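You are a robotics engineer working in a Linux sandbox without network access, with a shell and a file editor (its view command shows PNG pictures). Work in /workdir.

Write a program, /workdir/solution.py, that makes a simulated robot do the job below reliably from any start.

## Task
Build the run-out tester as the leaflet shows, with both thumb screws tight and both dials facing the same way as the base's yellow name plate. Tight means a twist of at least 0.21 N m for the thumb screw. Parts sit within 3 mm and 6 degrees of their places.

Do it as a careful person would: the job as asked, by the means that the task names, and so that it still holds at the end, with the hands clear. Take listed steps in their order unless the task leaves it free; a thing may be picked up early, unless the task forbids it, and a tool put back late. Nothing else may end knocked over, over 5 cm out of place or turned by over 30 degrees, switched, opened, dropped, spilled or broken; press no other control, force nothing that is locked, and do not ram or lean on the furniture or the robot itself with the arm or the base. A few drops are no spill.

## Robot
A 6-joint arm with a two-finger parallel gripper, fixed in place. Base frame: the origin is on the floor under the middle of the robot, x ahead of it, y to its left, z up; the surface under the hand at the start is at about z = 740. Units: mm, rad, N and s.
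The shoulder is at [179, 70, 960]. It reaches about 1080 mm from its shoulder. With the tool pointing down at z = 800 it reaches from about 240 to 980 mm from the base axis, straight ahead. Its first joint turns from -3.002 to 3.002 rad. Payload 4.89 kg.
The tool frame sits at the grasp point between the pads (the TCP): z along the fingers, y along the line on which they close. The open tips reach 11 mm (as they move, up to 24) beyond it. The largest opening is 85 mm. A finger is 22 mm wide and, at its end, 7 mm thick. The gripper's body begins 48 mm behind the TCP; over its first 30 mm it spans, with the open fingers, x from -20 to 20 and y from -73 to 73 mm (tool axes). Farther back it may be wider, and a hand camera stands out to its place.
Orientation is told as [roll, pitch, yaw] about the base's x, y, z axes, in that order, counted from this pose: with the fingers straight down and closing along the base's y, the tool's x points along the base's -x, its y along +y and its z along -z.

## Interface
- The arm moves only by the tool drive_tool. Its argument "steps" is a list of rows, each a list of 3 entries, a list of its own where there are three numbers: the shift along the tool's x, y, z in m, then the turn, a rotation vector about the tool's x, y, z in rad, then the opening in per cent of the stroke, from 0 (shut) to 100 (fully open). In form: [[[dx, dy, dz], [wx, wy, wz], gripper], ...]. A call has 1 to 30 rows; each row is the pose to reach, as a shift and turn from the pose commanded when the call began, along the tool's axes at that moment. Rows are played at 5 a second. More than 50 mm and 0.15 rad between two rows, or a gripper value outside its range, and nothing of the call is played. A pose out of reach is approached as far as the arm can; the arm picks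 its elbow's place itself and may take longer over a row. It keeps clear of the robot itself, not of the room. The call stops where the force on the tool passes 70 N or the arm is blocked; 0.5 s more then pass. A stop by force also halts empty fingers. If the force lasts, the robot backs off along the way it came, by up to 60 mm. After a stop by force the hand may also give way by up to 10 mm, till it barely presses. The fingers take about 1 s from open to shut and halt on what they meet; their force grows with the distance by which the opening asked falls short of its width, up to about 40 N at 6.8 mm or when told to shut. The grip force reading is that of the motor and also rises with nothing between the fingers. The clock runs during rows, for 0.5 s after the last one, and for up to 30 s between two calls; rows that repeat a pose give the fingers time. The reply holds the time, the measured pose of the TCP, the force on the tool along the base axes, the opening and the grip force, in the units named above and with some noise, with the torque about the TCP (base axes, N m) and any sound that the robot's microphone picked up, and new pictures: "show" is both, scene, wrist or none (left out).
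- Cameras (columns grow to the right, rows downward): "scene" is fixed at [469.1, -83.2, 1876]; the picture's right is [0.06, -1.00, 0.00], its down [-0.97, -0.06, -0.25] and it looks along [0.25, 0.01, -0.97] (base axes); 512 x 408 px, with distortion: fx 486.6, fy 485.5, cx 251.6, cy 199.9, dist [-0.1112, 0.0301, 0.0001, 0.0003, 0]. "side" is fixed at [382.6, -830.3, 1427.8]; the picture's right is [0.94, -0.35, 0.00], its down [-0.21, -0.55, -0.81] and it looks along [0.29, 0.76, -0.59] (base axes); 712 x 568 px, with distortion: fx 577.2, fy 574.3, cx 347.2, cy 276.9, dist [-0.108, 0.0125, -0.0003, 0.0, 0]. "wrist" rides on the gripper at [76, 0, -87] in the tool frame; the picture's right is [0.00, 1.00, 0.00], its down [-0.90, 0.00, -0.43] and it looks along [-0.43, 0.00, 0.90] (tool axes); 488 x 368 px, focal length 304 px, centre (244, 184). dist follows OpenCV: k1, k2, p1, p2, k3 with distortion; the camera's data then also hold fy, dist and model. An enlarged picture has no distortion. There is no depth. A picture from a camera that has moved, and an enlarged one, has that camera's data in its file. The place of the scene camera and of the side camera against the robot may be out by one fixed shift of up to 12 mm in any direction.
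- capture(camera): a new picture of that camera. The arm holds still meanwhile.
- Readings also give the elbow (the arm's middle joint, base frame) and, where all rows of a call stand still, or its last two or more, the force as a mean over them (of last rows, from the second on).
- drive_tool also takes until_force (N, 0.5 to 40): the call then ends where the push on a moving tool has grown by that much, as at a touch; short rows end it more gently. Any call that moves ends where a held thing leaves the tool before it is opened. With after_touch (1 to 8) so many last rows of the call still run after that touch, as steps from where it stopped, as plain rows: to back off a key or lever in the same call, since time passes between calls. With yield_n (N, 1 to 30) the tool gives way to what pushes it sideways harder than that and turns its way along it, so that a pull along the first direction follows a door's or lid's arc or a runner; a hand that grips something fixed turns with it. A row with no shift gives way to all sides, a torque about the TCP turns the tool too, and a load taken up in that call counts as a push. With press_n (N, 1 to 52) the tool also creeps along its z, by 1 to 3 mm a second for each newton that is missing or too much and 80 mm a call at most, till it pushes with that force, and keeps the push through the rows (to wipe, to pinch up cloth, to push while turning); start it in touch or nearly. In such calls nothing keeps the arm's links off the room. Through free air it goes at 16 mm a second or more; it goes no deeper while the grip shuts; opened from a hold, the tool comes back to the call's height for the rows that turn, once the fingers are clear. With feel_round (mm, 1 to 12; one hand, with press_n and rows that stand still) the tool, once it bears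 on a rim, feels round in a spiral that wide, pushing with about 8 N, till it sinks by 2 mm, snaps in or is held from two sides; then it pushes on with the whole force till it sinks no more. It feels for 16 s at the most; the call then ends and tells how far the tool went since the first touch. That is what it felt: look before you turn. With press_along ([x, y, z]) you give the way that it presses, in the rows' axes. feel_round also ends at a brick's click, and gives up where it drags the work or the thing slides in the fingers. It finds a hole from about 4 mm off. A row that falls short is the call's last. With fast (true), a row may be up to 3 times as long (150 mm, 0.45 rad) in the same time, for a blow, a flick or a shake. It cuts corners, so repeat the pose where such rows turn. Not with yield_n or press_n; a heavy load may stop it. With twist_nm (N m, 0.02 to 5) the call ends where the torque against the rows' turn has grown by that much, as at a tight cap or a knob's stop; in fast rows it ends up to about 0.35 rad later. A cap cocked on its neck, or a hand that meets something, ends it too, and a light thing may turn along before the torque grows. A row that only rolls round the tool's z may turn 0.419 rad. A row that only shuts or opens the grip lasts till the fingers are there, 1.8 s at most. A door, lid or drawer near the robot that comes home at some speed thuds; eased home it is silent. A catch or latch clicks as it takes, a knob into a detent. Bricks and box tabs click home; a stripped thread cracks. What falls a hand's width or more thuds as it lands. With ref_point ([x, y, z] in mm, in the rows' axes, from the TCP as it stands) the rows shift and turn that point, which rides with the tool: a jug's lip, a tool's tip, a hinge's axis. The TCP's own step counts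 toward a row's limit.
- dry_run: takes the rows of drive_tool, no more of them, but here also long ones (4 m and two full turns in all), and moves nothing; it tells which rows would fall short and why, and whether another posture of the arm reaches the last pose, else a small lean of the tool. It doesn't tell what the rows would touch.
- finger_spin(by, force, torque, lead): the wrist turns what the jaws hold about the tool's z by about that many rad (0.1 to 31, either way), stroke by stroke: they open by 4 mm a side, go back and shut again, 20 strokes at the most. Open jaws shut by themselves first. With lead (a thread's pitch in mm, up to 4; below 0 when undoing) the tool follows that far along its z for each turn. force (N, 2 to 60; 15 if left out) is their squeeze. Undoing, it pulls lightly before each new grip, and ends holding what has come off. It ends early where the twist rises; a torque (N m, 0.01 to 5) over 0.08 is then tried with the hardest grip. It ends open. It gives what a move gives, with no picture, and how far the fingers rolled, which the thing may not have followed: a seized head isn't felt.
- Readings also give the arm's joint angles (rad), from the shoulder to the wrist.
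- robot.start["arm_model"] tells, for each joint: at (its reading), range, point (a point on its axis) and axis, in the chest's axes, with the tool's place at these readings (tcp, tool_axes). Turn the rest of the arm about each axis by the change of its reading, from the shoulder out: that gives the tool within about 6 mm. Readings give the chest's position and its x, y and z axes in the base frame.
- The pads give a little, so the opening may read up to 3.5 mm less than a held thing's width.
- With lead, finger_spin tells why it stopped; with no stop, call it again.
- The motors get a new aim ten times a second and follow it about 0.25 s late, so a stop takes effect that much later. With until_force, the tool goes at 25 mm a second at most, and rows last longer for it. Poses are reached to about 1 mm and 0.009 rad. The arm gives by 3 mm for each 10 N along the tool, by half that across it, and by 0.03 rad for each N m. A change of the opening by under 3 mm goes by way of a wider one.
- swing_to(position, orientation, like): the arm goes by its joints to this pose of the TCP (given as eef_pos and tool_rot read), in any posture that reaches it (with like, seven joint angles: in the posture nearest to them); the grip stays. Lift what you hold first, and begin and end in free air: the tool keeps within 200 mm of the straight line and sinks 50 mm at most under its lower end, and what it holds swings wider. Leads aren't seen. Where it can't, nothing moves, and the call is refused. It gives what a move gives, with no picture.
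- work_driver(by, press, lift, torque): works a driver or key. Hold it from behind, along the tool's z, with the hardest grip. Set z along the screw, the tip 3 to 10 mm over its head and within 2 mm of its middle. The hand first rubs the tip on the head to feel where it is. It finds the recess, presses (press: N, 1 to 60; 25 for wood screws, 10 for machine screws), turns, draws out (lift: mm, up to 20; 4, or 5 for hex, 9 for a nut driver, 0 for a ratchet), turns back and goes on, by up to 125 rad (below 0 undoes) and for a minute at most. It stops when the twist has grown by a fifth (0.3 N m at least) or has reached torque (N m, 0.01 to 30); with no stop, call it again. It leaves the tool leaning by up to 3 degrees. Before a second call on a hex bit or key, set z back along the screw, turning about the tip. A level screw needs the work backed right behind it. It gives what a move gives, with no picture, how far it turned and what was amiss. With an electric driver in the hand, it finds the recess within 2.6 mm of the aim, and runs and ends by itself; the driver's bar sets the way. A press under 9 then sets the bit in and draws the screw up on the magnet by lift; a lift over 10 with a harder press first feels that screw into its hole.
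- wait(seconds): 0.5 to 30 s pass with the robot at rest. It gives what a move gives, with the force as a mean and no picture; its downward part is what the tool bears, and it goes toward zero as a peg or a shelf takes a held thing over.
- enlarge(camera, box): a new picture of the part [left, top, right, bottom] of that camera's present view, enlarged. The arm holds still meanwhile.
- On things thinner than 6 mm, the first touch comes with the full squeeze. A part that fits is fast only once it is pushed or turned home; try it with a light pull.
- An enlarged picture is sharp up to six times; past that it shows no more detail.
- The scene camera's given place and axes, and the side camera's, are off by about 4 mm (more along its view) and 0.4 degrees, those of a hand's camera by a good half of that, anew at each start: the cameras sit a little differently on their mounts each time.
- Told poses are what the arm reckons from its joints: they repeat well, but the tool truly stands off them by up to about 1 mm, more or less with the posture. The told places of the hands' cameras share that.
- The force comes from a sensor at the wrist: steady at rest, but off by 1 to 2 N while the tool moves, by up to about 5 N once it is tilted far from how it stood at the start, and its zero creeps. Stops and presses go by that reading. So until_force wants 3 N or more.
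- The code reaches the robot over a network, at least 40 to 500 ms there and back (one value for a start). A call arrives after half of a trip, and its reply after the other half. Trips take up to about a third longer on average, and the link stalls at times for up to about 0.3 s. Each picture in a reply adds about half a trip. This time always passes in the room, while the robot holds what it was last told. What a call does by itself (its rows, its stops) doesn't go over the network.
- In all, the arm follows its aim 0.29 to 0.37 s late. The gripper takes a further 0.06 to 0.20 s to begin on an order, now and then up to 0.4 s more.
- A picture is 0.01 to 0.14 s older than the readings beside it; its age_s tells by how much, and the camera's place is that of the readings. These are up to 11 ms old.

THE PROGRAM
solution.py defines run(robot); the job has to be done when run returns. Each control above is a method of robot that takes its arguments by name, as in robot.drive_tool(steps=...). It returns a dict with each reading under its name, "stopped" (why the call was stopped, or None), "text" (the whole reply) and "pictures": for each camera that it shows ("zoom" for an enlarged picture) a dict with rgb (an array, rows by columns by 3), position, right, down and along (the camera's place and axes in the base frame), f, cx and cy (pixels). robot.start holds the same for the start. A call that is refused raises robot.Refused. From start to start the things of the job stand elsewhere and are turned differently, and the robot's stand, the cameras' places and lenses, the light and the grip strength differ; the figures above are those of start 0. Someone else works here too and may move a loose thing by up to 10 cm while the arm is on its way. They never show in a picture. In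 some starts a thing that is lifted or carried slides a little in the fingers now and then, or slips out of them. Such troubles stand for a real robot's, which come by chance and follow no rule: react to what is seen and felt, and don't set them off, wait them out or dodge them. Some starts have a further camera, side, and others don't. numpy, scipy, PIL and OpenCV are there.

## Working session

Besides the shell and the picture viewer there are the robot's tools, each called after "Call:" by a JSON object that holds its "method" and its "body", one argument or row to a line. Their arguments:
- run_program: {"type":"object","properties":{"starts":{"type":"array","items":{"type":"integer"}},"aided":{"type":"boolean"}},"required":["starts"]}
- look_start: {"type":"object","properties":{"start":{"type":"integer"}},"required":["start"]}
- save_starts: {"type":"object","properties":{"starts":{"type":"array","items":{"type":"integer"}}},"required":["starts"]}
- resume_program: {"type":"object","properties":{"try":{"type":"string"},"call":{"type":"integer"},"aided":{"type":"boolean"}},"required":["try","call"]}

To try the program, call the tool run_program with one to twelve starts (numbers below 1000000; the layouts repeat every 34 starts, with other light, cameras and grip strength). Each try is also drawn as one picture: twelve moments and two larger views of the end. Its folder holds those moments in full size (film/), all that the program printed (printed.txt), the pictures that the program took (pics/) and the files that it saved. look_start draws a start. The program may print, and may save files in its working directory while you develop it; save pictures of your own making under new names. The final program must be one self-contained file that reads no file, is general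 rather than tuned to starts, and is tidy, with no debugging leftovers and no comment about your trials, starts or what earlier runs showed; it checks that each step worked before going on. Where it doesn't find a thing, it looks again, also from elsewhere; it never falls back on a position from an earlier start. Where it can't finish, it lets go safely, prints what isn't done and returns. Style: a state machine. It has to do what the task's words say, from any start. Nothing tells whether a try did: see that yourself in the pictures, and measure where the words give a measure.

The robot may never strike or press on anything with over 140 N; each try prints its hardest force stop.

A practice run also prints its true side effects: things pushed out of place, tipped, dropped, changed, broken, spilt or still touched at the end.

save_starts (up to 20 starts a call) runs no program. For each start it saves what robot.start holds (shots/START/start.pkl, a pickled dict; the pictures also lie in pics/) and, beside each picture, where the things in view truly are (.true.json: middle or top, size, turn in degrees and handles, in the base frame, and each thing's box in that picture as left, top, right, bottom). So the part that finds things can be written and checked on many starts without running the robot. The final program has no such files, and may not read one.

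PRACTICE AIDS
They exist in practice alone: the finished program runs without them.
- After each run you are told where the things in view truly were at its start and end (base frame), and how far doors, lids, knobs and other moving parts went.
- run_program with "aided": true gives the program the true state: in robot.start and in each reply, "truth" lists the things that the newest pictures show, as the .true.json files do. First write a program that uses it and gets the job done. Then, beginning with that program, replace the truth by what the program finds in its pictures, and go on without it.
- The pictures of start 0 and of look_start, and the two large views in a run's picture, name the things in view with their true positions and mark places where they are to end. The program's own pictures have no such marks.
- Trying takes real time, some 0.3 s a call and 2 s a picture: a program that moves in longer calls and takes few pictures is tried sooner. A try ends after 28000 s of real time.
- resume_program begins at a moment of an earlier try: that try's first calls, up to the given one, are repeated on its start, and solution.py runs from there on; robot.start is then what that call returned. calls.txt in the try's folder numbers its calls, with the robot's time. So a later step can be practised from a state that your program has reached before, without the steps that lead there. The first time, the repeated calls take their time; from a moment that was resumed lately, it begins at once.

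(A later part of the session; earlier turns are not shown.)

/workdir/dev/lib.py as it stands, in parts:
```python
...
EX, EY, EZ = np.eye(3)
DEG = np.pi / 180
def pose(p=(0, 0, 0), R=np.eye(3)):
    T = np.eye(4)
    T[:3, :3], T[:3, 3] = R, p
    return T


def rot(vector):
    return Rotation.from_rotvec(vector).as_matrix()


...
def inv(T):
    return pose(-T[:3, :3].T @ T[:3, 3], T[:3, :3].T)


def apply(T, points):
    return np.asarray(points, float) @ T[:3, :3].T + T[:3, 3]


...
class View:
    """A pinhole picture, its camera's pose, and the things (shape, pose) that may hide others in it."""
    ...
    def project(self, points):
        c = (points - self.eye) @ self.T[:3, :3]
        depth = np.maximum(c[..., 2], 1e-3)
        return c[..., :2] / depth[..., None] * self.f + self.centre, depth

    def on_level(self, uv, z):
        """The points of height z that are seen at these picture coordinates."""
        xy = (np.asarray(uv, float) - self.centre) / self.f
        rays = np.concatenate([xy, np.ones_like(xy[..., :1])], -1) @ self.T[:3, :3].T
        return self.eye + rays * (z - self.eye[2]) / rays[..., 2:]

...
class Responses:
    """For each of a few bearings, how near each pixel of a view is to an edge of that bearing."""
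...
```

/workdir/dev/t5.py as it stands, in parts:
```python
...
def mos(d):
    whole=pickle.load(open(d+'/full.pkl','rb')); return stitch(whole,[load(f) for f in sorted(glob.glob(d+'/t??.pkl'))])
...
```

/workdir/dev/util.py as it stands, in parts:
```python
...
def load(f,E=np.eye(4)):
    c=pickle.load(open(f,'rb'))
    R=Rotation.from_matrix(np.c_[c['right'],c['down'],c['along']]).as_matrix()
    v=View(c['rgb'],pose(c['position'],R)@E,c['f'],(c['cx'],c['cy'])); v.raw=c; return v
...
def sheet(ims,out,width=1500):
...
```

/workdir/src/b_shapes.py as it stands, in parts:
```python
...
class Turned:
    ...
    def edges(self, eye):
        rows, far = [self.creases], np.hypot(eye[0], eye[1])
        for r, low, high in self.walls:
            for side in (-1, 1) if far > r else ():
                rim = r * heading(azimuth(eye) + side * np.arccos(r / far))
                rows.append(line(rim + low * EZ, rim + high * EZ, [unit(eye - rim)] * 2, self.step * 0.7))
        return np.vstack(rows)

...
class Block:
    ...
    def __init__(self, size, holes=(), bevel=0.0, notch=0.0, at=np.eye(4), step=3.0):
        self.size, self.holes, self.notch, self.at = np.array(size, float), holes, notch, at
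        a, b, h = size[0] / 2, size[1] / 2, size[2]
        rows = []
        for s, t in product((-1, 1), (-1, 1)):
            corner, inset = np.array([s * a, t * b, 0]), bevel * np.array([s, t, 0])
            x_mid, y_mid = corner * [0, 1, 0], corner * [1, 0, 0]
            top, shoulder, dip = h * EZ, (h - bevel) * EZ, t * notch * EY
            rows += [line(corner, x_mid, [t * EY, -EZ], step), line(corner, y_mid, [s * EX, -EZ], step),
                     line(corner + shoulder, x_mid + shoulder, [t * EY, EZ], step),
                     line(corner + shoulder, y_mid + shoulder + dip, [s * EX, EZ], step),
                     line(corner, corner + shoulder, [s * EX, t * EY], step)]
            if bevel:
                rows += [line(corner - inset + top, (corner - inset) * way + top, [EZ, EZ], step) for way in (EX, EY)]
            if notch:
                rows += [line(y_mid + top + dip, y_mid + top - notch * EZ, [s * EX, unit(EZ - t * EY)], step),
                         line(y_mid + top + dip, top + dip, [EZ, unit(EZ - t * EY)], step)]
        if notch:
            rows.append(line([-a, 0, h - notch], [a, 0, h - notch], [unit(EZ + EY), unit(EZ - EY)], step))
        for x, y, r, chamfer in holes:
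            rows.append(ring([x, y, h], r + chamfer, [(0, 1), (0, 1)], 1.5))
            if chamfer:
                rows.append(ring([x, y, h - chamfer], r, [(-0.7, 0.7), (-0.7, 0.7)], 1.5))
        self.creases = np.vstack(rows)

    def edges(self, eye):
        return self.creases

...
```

```bash
cd /workdir; cat dev/util.py dev/xlib.py dev/t5.py dev/build.py dev/mont.py; nproc; free -g
```

```text
import pickle,glob,json,os,sys,time
sys.path.insert(0,'/workdir/dev')
from lib import *
np.set_printoptions(precision=2,suppress=True,linewidth=160)
def load(f,E=np.eye(4)):
    c=pickle.load(open(f,'rb'))
    R=Rotation.from_matrix(np.c_[c['right'],c['down'],c['along']]).as_matrix()
    v=View(c['rgb'],pose(c['position'],R)@E,c['f'],(c['cx'],c['cy'])); v.raw=c; return v
def overlay(v,items,scale=2,crop=True,label='',pad=15):
    im=cv2.resize(v.rgb,None,fx=scale,fy=scale,interpolation=cv2.INTER_CUBIC); al=[]
    for shape,T in items:
        p=Probe(v,shape,T,1); s=p.support(T); al.append(p.uv)
        for (u,w),k in zip(p.uv*scale,s): cv2.circle(im,(int(u*8-4),int(w*8-4)),8,(0,255,0) if k>.4 else (255,0,255),-1,cv2.LINE_AA,3)
    al=np.vstack(al)
    if crop and len(al):
        lo=np.maximum((al.min(0)-pad)*scale,0).astype(int); hi=((al.max(0)+pad)*scale).astype(int); im=im[lo[1]:hi[1],lo[0]:hi[0]].copy()
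    cv2.putText(im,label,(3,12),0,.45,(255,255,0),1); return im
def sheet(ims,out,width=1500):
    rows=[[]];x=0
    for m in ims:
        if x+m.shape[1]>width and rows[-1]: rows.append([]);x=0
        rows[-1].append(m);x+=m.shape[1]+2
    W=np.zeros((sum(max(m.shape[0] for m in r)+2 for r in rows),max(sum(m.shape[1]+2 for m in r) for r in rows),3),np.uint8);y=0
    for r in rows:
        x=0
        for m in r: W[y:y+m.shape[0],x:x+m.shape[1]]=m;x+=m.shape[1]+2
        y+=max(m.shape[0] for m in r)+2
    cv2.imwrite(out,W[...,::-1])
import numpy as np, pickle, time
from PIL import Image
from scipy.spatial.transform import Rotation as Rot
R0=np.diag([-1.,1,-1])
def rpy(r): return Rot.from_euler('xyz',r).as_matrix()@R0
class X:
    def __init__(s,robot):
        s.r=robot; s.last=robot.start; s.g=100; s.log=[]
    def pose(s): return np.array(s.last['eef_pos']),rpy(s.last['tool_rot'])
    def call(s,name,quiet=False,**k):
        t=time.time()
        r=getattr(s.r,name)(**k)
        if 'eef_pos' in r: s.last=r
        if not quiet: print(name,'%.1fs'%(time.time()-t),'t',r.get('time_s'),r.get('eef_pos'),r.get('tool_rot'),'F',r.get('contact_force'),'T',r.get('ft_torque'),'w',r.get('width'),r.get('gripper_force'),r['stopped'],[l for l in r['text'].split('\n') if l.split(':')[0] not in ('time_s','eef_pos','tool_rot','contact_force','ft_torque','width','gripper_force','joint angles','elbow','chest position','chest axes')])
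        return r
    def move(s,p,R=None,g=None,step=45,hold=1,quiet=False,**k):
        p0,Ra=s.pose()
        if R is None: R=Ra
        if g is not None: s.g=g
        d=Ra.T@(np.array(p)-p0); w=Rot.from_matrix(Ra.T@R).as_rotvec()
        n=int(max(1,np.ceil(np.linalg.norm(d)/step),np.ceil(np.linalg.norm(w)/.14)))
        if n+hold>30:
            s.move(p0+(np.array(p)-p0)/2,Ra@Rot.from_rotvec(w/2).as_matrix(),step=step,hold=0,quiet=quiet,**k)
            return s.move(p,R,step=step,hold=hold,quiet=quiet,**k)
        rows=[[list(d*min(i,n)/n/1000),list(w*min(i,n)/n),s.g] for i in range(1,n+1+hold)]
        return s.call('drive_tool',quiet,steps=rows,**k)
    def grip(s,g):
        s.g=g
        return s.call('drive_tool',steps=[[[0,0,0],[0,0,0],g]])
    def pic(s,name,box=None,cam='wrist'):
        t=time.time()
        if box is None: r=s.r.capture(camera=cam); p=r['pictures'][cam]
        else: r=s.r.enlarge(camera=cam,box=box); p=r['pictures']['zoom']
        Image.fromarray(p['rgb']).save(name+'.png')
        pickle.dump(dict(p,truth=r.get('truth'),last={k:v for k,v in s.last.items() if k!='pictures'}),open(name+'.pkl','wb'))
        print('pic',name,'%.1fs'%(time.time()-t),p['rgb'].shape,p['f'])
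        return r
    def look(s,target,dist,yaw=0,**k):
        """camera straight down above target"""
        R=rpy([0,np.arctan2(.4315,.9021),yaw])
        s.move(np.array(target)+[0,0,dist]-R@np.array([76,0,-87.]),R,**k)
def ik(p,R):
    W=np.array(p)-242*R[:,2]-[60,0,960]
    rho=np.hypot(W[0],W[1])
    if rho<140: return None
    q1=np.arctan2(W[1],W[0])-np.arcsin(134/rho)
    a=np.array([-np.sin(q1),np.cos(q1),0]); r=np.array([np.cos(q1),np.sin(q1),0])
    e=np.cross(R[:,2],a); e/=np.linalg.norm(e)
    V=W-134*a-100*e
    return np.hypot(V@r,V[2]), V[2]+960
def aim(target,dist,az,inc,roll=0):
    """camera at dist from target, looking toward azimuth az, inc from vertical"""
    al=np.array([np.sin(inc)*np.cos(az),np.sin(inc)*np.sin(az),-np.cos(inc)])
    R=Rot.from_euler('z',az).as_matrix()@Rot.from_euler('y',-inc).as_matrix()@Rot.from_euler('z',roll).as_matrix()@rpy([0,np.arctan2(.4315,.9021),0])
    return np.array(target)-dist*al-R@np.array([76,0,-87.]),R
from util import *
def mos(d):
    whole=pickle.load(open(d+'/full.pkl','rb')); return stitch(whole,[load(f) for f in sorted(glob.glob(d+'/t??.pkl'))])
if __name__=='__main__':
  ims=[]
  for n in (1,2,3,6,9,18):
    t=time.time(); m=mos(f'runs/005_start{n}'); t1=time.time(); r=Responses(m,1.2); print(t1-t,time.time()-t1)
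    k=colour_masks(m.rgb); o=np.zeros(m.rgb.shape,np.uint8)+np.array([0,60,0],np.uint8)
    for name,c in dict(table=(90,80,70),black=(0,0,0),red=(255,0,0),orange=(255,130,0),brass=(255,255,0),wood=(150,80,20),blue=(0,0,255),slate=(0,160,160),white=(255,255,255)).items(): o[k[name]]=c
    o=(o*(1-r.edges[...,None]*.8)+r.edges[...,None]*.8*np.array([255,0,255])).astype(np.uint8)
    if n==3: cv2.imwrite('/tmp/b.png',o[...,::-1])
    ims.append(cv2.resize(o,None,fx=.37,fy=.37,interpolation=cv2.INTER_AREA))
  sheet(ims,'/tmp/a.png')
"""usage: build.py [extra.py ...]  -> solution.py (src/*.py + extras)"""
import glob,sys
src=''.join(open(f).read() for f in sorted(glob.glob('/workdir/src/*.py')))
open('/workdir/dev/lib.py','w').write(src)
if len(sys.argv)>1:
    open('/workdir/solution.py','w').write(src+''.join('\n\n'+open(f).read() for f in sys.argv[1:] if f!='final'))
import sys
from PIL import Image, ImageDraw
def mont(files,out,cols=3,scale=1.0):
    ims=[Image.open(f).convert('RGB') for f in files]
    ims=[m.resize((int(m.width*scale),int(m.height*scale)),Image.LANCZOS) if scale!=1 else m for m in ims]
    w=max(m.width for m in ims);h=max(m.height for m in ims)
    W=Image.new('RGB',(w*cols,h*((len(ims)+cols-1)//cols)))
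    for i,m in enumerate(ims):
        ImageDraw.Draw(m).text((3,3),files[i].split('/')[-1][:-4],fill=(255,0,255)); W.paste(m,((i%cols)*w,(i//cols)*h))
    W.save(out)
if __name__=='__main__':
    mont(sys.argv[4:],sys.argv[1],int(sys.argv[2]),float(sys.argv[3]))
2
               total        used        free      shared  buff/cache   available
Mem:               3           0           3           0           0           3
Swap:              0           0           0
```

```bash
cd /workdir; python3 - <<'E'
s=open('src/b_shapes.py').read()
s=s.replace("""        self.size, self.holes, self.notch, self.at = np.array(size, float), holes, notch, at
""","""        self.size, self.holes, self.notch, self.at, self.step = np.array(size, float), holes, notch, at, step
""")
open('src/b_shapes.py','w').write(s)
E
python3 dev/build.py; rm -f /tmp/a.png /tmp/b.png; time python3 dev/t5.py
```

```text
1.2258038520812988 2.077021598815918
1.5097088813781738 2.027430295944214
0.75673508644104 1.8134770393371582
0.718217134475708 1.8100736141204834
0.8446683883666992 1.8859033584594727
1.1287038326263428 1.7586355209350586
real	0m19.509s
user	0m18.550s
sys	0m1.395s
```

View /tmp/a.png

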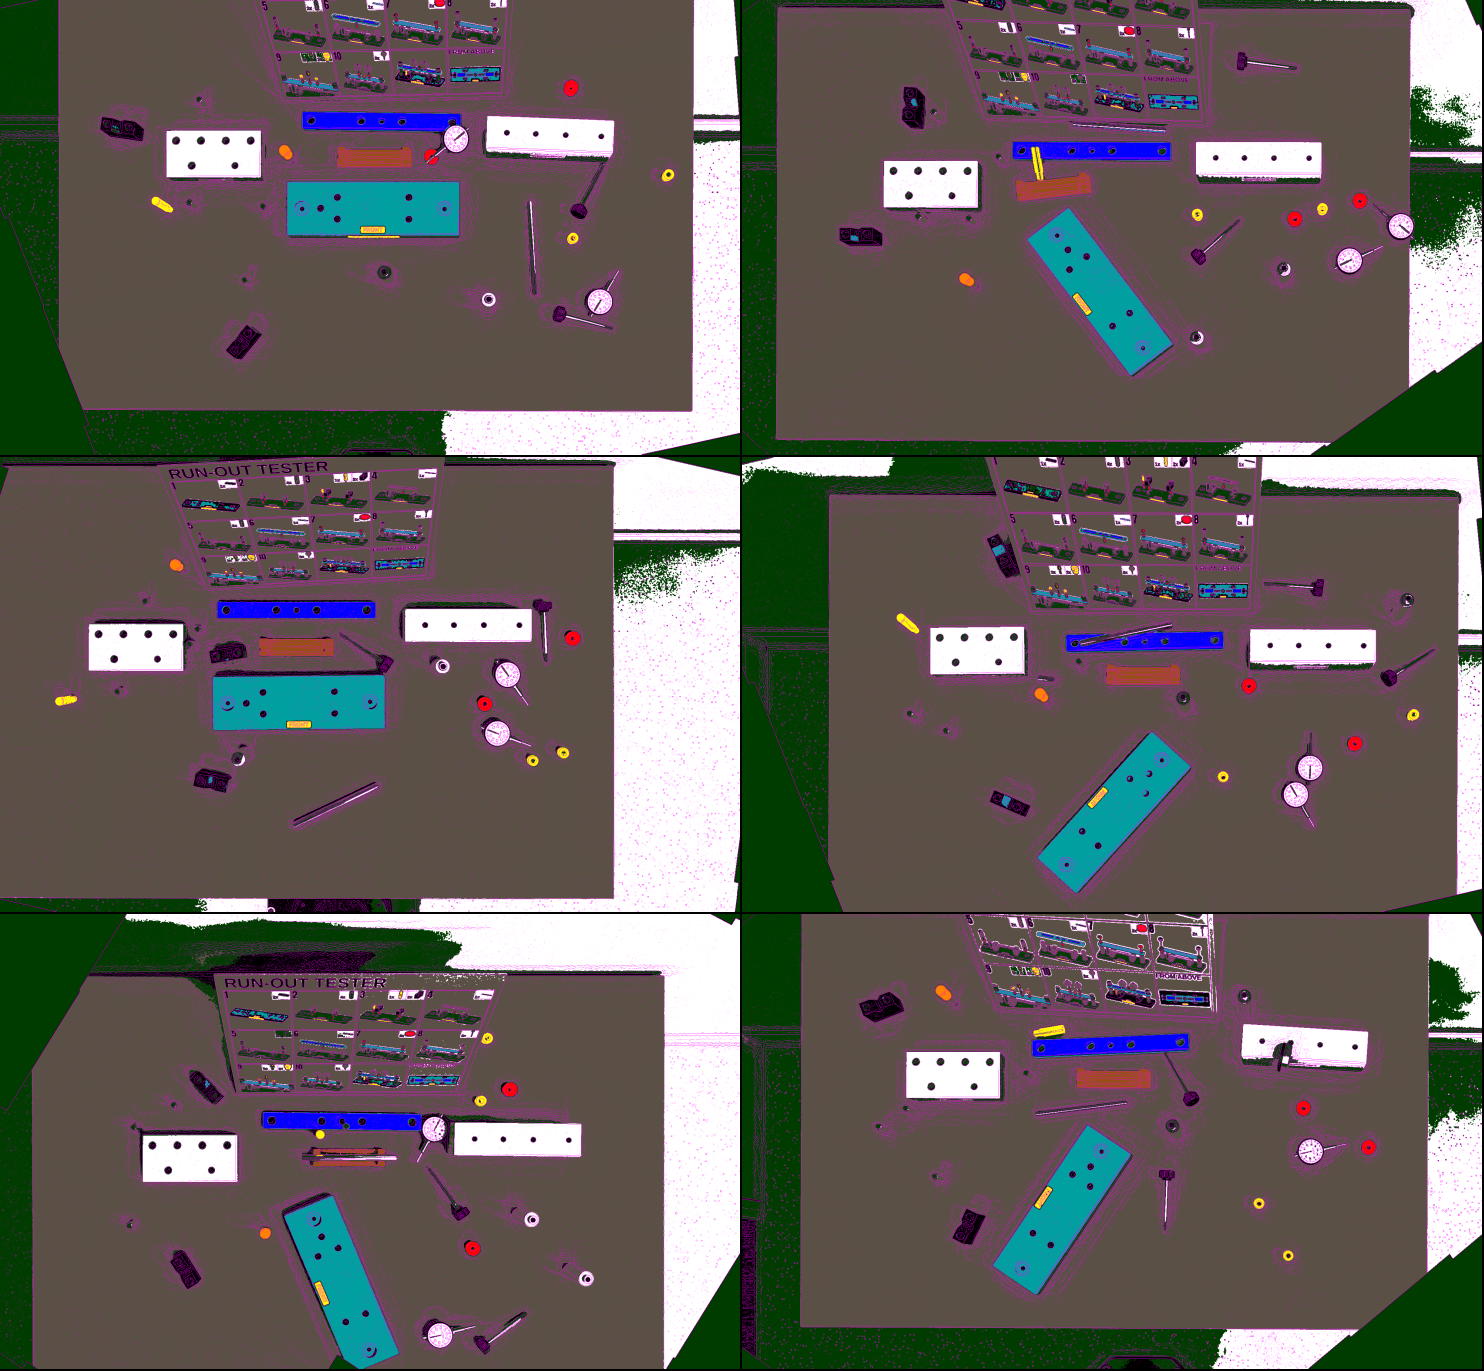

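View /workdir/start0/pics/000_side.png

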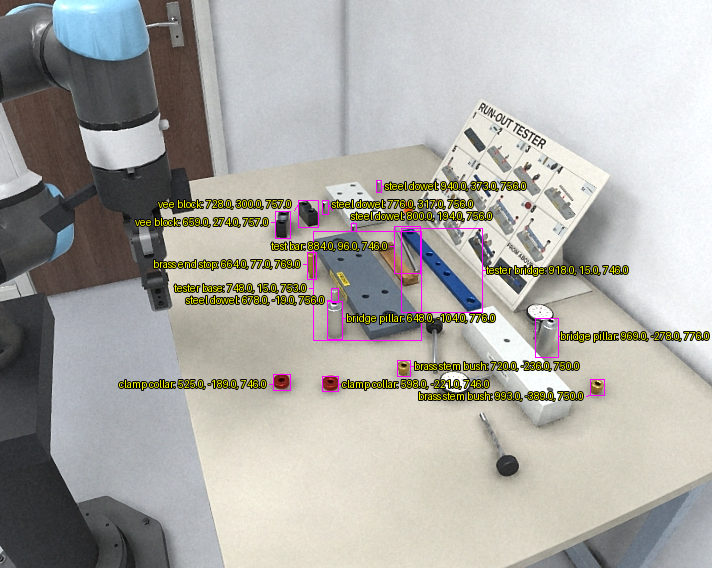

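```bash
cd /workdir; cat > dev/t6.py <<'E'
from t5 import *
ims=[]
for n in (1,2,3,6,9,18):
    m=mos(f'runs/005_start{n}'); r=Responses(m,1.2)
    tr=pickle.load(open(f'runs/005_start{n}/full.pkl','rb'))['truth']
    if n==1: print(tr[:3])
    for t in tr:
        if 'dowel' in t['name'] or 'pillar' in t['name']:
            uv=m.project(np.array(t['middle'],float))[0].astype(int)
            a=np.s_[uv[1]-50:uv[1]+50,uv[0]-50:uv[0]+50]
            ims.append(np.vstack([np.clip(m.rgb[a],0,255).astype(np.uint8),(r.edges[a][...,None]*[255,255,255]).astype(np.uint8)]))
sheet(ims,'/tmp/a.png',1230)
E
rm /tmp/a.png; python3 dev/t6.py
```

```text
[{'name': 'tester base', 'centre': [748.0, -85.0, 753.0], 'size': [320.0, 100.0, 27.0], 'yaw': -90.0, 'tilt': 0, 'foot_top_z': [740.0, 767.0]}, {'name': 'steel dowel', 'centre': [750.0, 117.0, 756.0], 'size': [12.0, 12.0, 32.0], 'yaw': -82.0, 'tilt': 0, 'foot_top_z': [740.0, 772.0]}, {'name': 'steel dowel', 'centre': [757.0, 253.0, 756.0], 'size': [12.0, 12.0, 32.0], 'yaw': -78.0, 'tilt': 0, 'foot_top_z': [740.0, 772.0]}]Traceback (most recent call last):
  File "/workdir/dev/t6.py", line 9, in <module>
    uv=m.project(np.array(t['middle'],float))[0].astype(int)
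                          ~^^^^^^^^^^
KeyError: 'middle'
```

```bash
cd /workdir; sed -i "s/t\['middle'\]/t['centre']/; /if n==1/d" dev/t6.py; python3 dev/t6.py; ls /tmp/a.png
```

```text
/tmp/a.png
```

View /tmp/a.png

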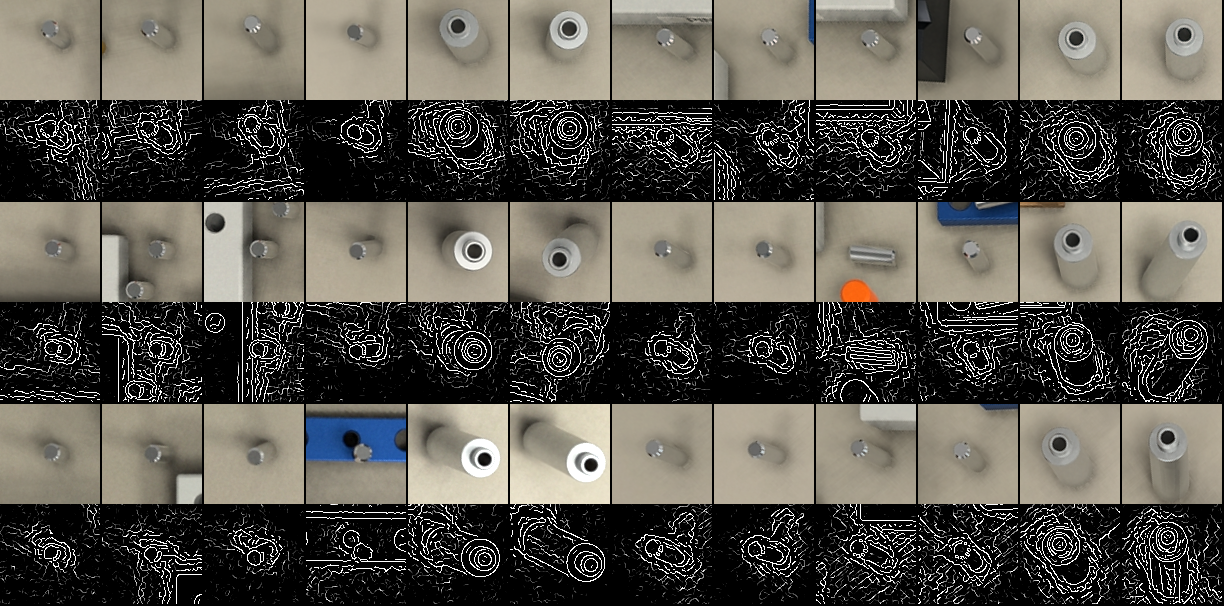

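```bash
cd /workdir; cat > /tmp/g.py <<'E'
import sys; sys.path.insert(0,'/workdir/dev')
from t5 import *
def grain(v):
    image = cv2.GaussianBlur(v.rgb.astype(np.float32), (0, 0), 0.8)
    level = np.sqrt(cv2.blur(image.mean(2), (3, 3)) + 30)[..., None]
    du, dv = (cv2.Scharr(image, -1, *d) / (32 * level) for d in ((1, 0), (0, 1)))
    size = np.sqrt((du[::3, ::3] ** 2).sum(2)); return np.median(size[size>0])
for f in sorted(glob.glob('runs/006_start2/*.pkl'))[::6]+sorted(glob.glob('runs/007_start4/cal*.pkl'))[::3]:
    print(f.split('/')[-1], round(float(grain(load(f))),3),end='; ')
ims=[]
for n in (1,2,3,6,9,18):
    m=mos(f'runs/005_start{n}'); print(n,grain(m), m.eye)
    pickle.dump((m.rgb.astype(np.float16),m.T,m.f,m.centre),open(f'/tmp/mos{n}.pkl','wb'))
    if n in (3,): ims.append(np.clip(m.rgb[:620,350:1750],0,255).astype(np.uint8))
sheet(ims,'/tmp/a.png')
E
rm /tmp/a.png; python3 /tmp/g.py
```

```text
base_e.pkl 0.06; bu_s.pkl 0.064; dw_s.pkl 0.066; gr4.pkl 0.099; or_s.pkl 0.062; vee_s.pkl 0.057; cal0.pkl 0.047; cal3.pkl 0.05; cal6.pkl 0.053; cal9.pkl 0.059; 1 0.037244424 [ 425.7 -238.6 1923. ]
2 0.04526032 [ 265.  -404.  2174.4]
3 0.0538533 [ 791.6  -57.3 1877.9]
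6 0.04447986 [ 352.7 -287.8 1887.9]
9 0.06415262 [ 725.1   33.2 1828.1]
18 0.028243568 [ 473.8 -364.9 1910.4]
```

View /tmp/a.png

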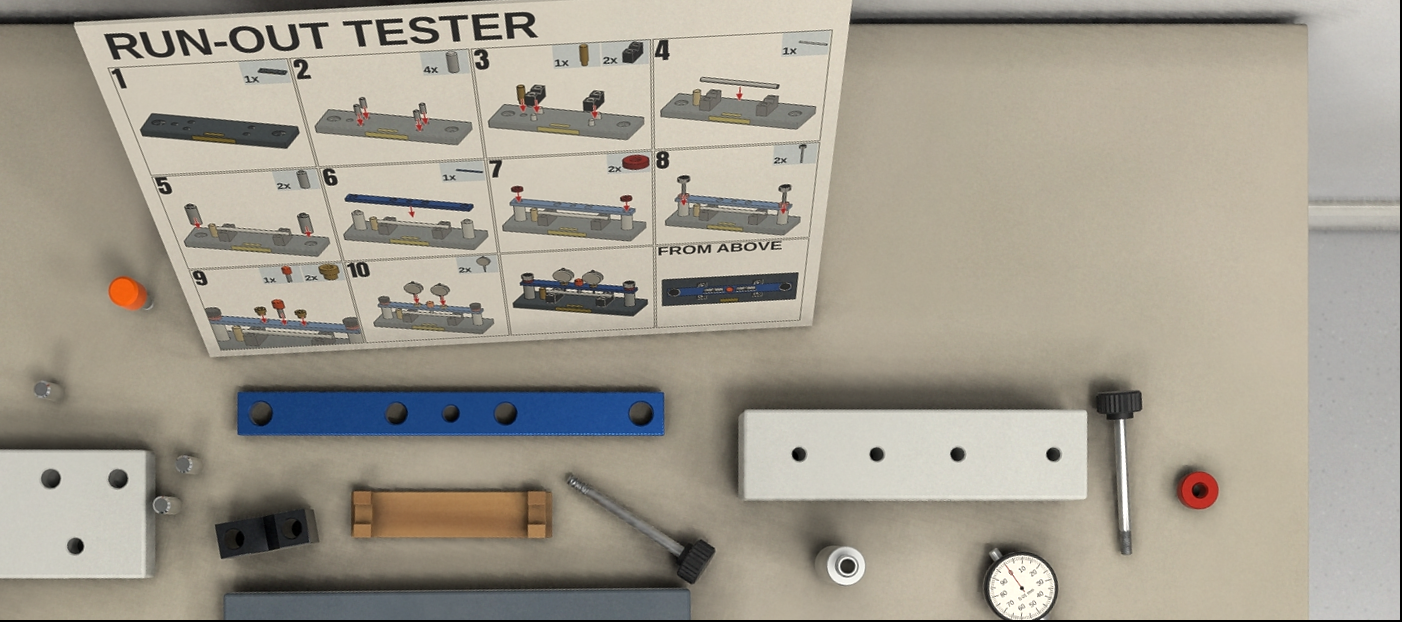

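```bash
cd /workdir; cat > /tmp/g.py <<'E'
import sys; sys.path.insert(0,'/workdir/dev')
from util import *
from scipy.optimize import least_squares
rgb,T,f,c=pickle.load(open('/tmp/mos3.pkl','rb')); v=View(rgb.astype(np.float32),T,f,c)
px=np.array([(212,356),(812,324),(76,23),(109,68),(832,30),(220,349),(800,320),(153,175),(189,268),(817,141),(807,238),(850,8)],float)+[350,0]
def back(x):
    P=pose([x[0],x[1],740+x[4]],rot(x[2]*EZ)@rot((x[3]-np.pi/2)*EY))
    d=v.on_level(px,740)-v.eye; n=P[:3,2]; s=((P[:3,3]-v.eye)@n)/(d@n)
    return apply(inv(P),v.eye+d*s[:,None])[:,:2]
def res(x):
    q=back(x)
    return [q[0,0],q[1,0],q[0,1]+q[1,1],q[2,1]-q[0,1],q[11,1]-q[1,1],q[3,1]-q[5,1],q[4,1]-q[6,1],q[3,0]-q[4,0],q[5,0]-q[6,0],q[7,0]-q[9,0],q[8,0]-q[10,0],(q[3,0]-q[7,0])-(q[8,0]-q[5,0]),(x[4]-3)*1]
r=least_squares(res,[930,50,0,.6,3]); print(r.x,r.x[3]/DEG,r.fun); print(back(r.x))
print('rack',v.on_level(np.array([(745,410),(1087,411),(745,498),(799,454),(877,454),(958,454),(1054,454)])+[350,0],785))
print('pin',v.on_level(np.array([(51,479),(118,479),(76,546),(146,451),(146,577)])+[350,0],762))
print('cr',v.on_level(np.array([(353,492),(372,492),(353,537),(527,492),(545,492),(545,537),(353,505),(353,522)])+[350,0],761))
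E
python3 /tmp/g.py
```

```text
[921.65  16.53   0.05   0.53   3.01] 30.552990654848053 [-0.77  0.78  0.    1.    0.89  0.28  0.7  -0.78  0.7  -0.08  1.54 -1.3   0.01]
[[  -0.77  209.78]
 [   0.78 -209.78]
 [ 299.72  210.78]
 [ 266.83  202.69]
 [ 267.61 -200.33]
 [   6.73  202.41]
 [   6.03 -201.03]
 [ 180.87  201.57]
 [  93.98  201.87]
 [ 180.95 -198.89]
 [  92.44 -199.46]
 [ 282.7  -208.89]]
rack [[ 869.78 -142.97  785.  ]
 [ 869.11 -372.91  785.  ]
 [ 810.62 -142.97  785.  ]
 [ 840.2  -179.28  785.  ]
 [ 840.2  -231.72  785.  ]
 [ 840.2  -286.18  785.  ]
 [ 840.2  -350.72  785.  ]]
pin [[824.06 331.63 762.  ]
 [824.06 285.64 762.  ]
 [778.07 314.47 762.  ]
 [843.28 266.42 762.  ]
 [756.79 266.42 762.  ]]
cr [[815.16 124.48 761.  ]
 [815.16 111.43 761.  ]
 [784.24 124.48 761.  ]
 [815.16   4.93 761.  ]
 [815.16  -7.44 761.  ]
 [784.24  -7.44 761.  ]
 [806.23 124.48 761.  ]
 [794.54 124.48 761.  ]]
```

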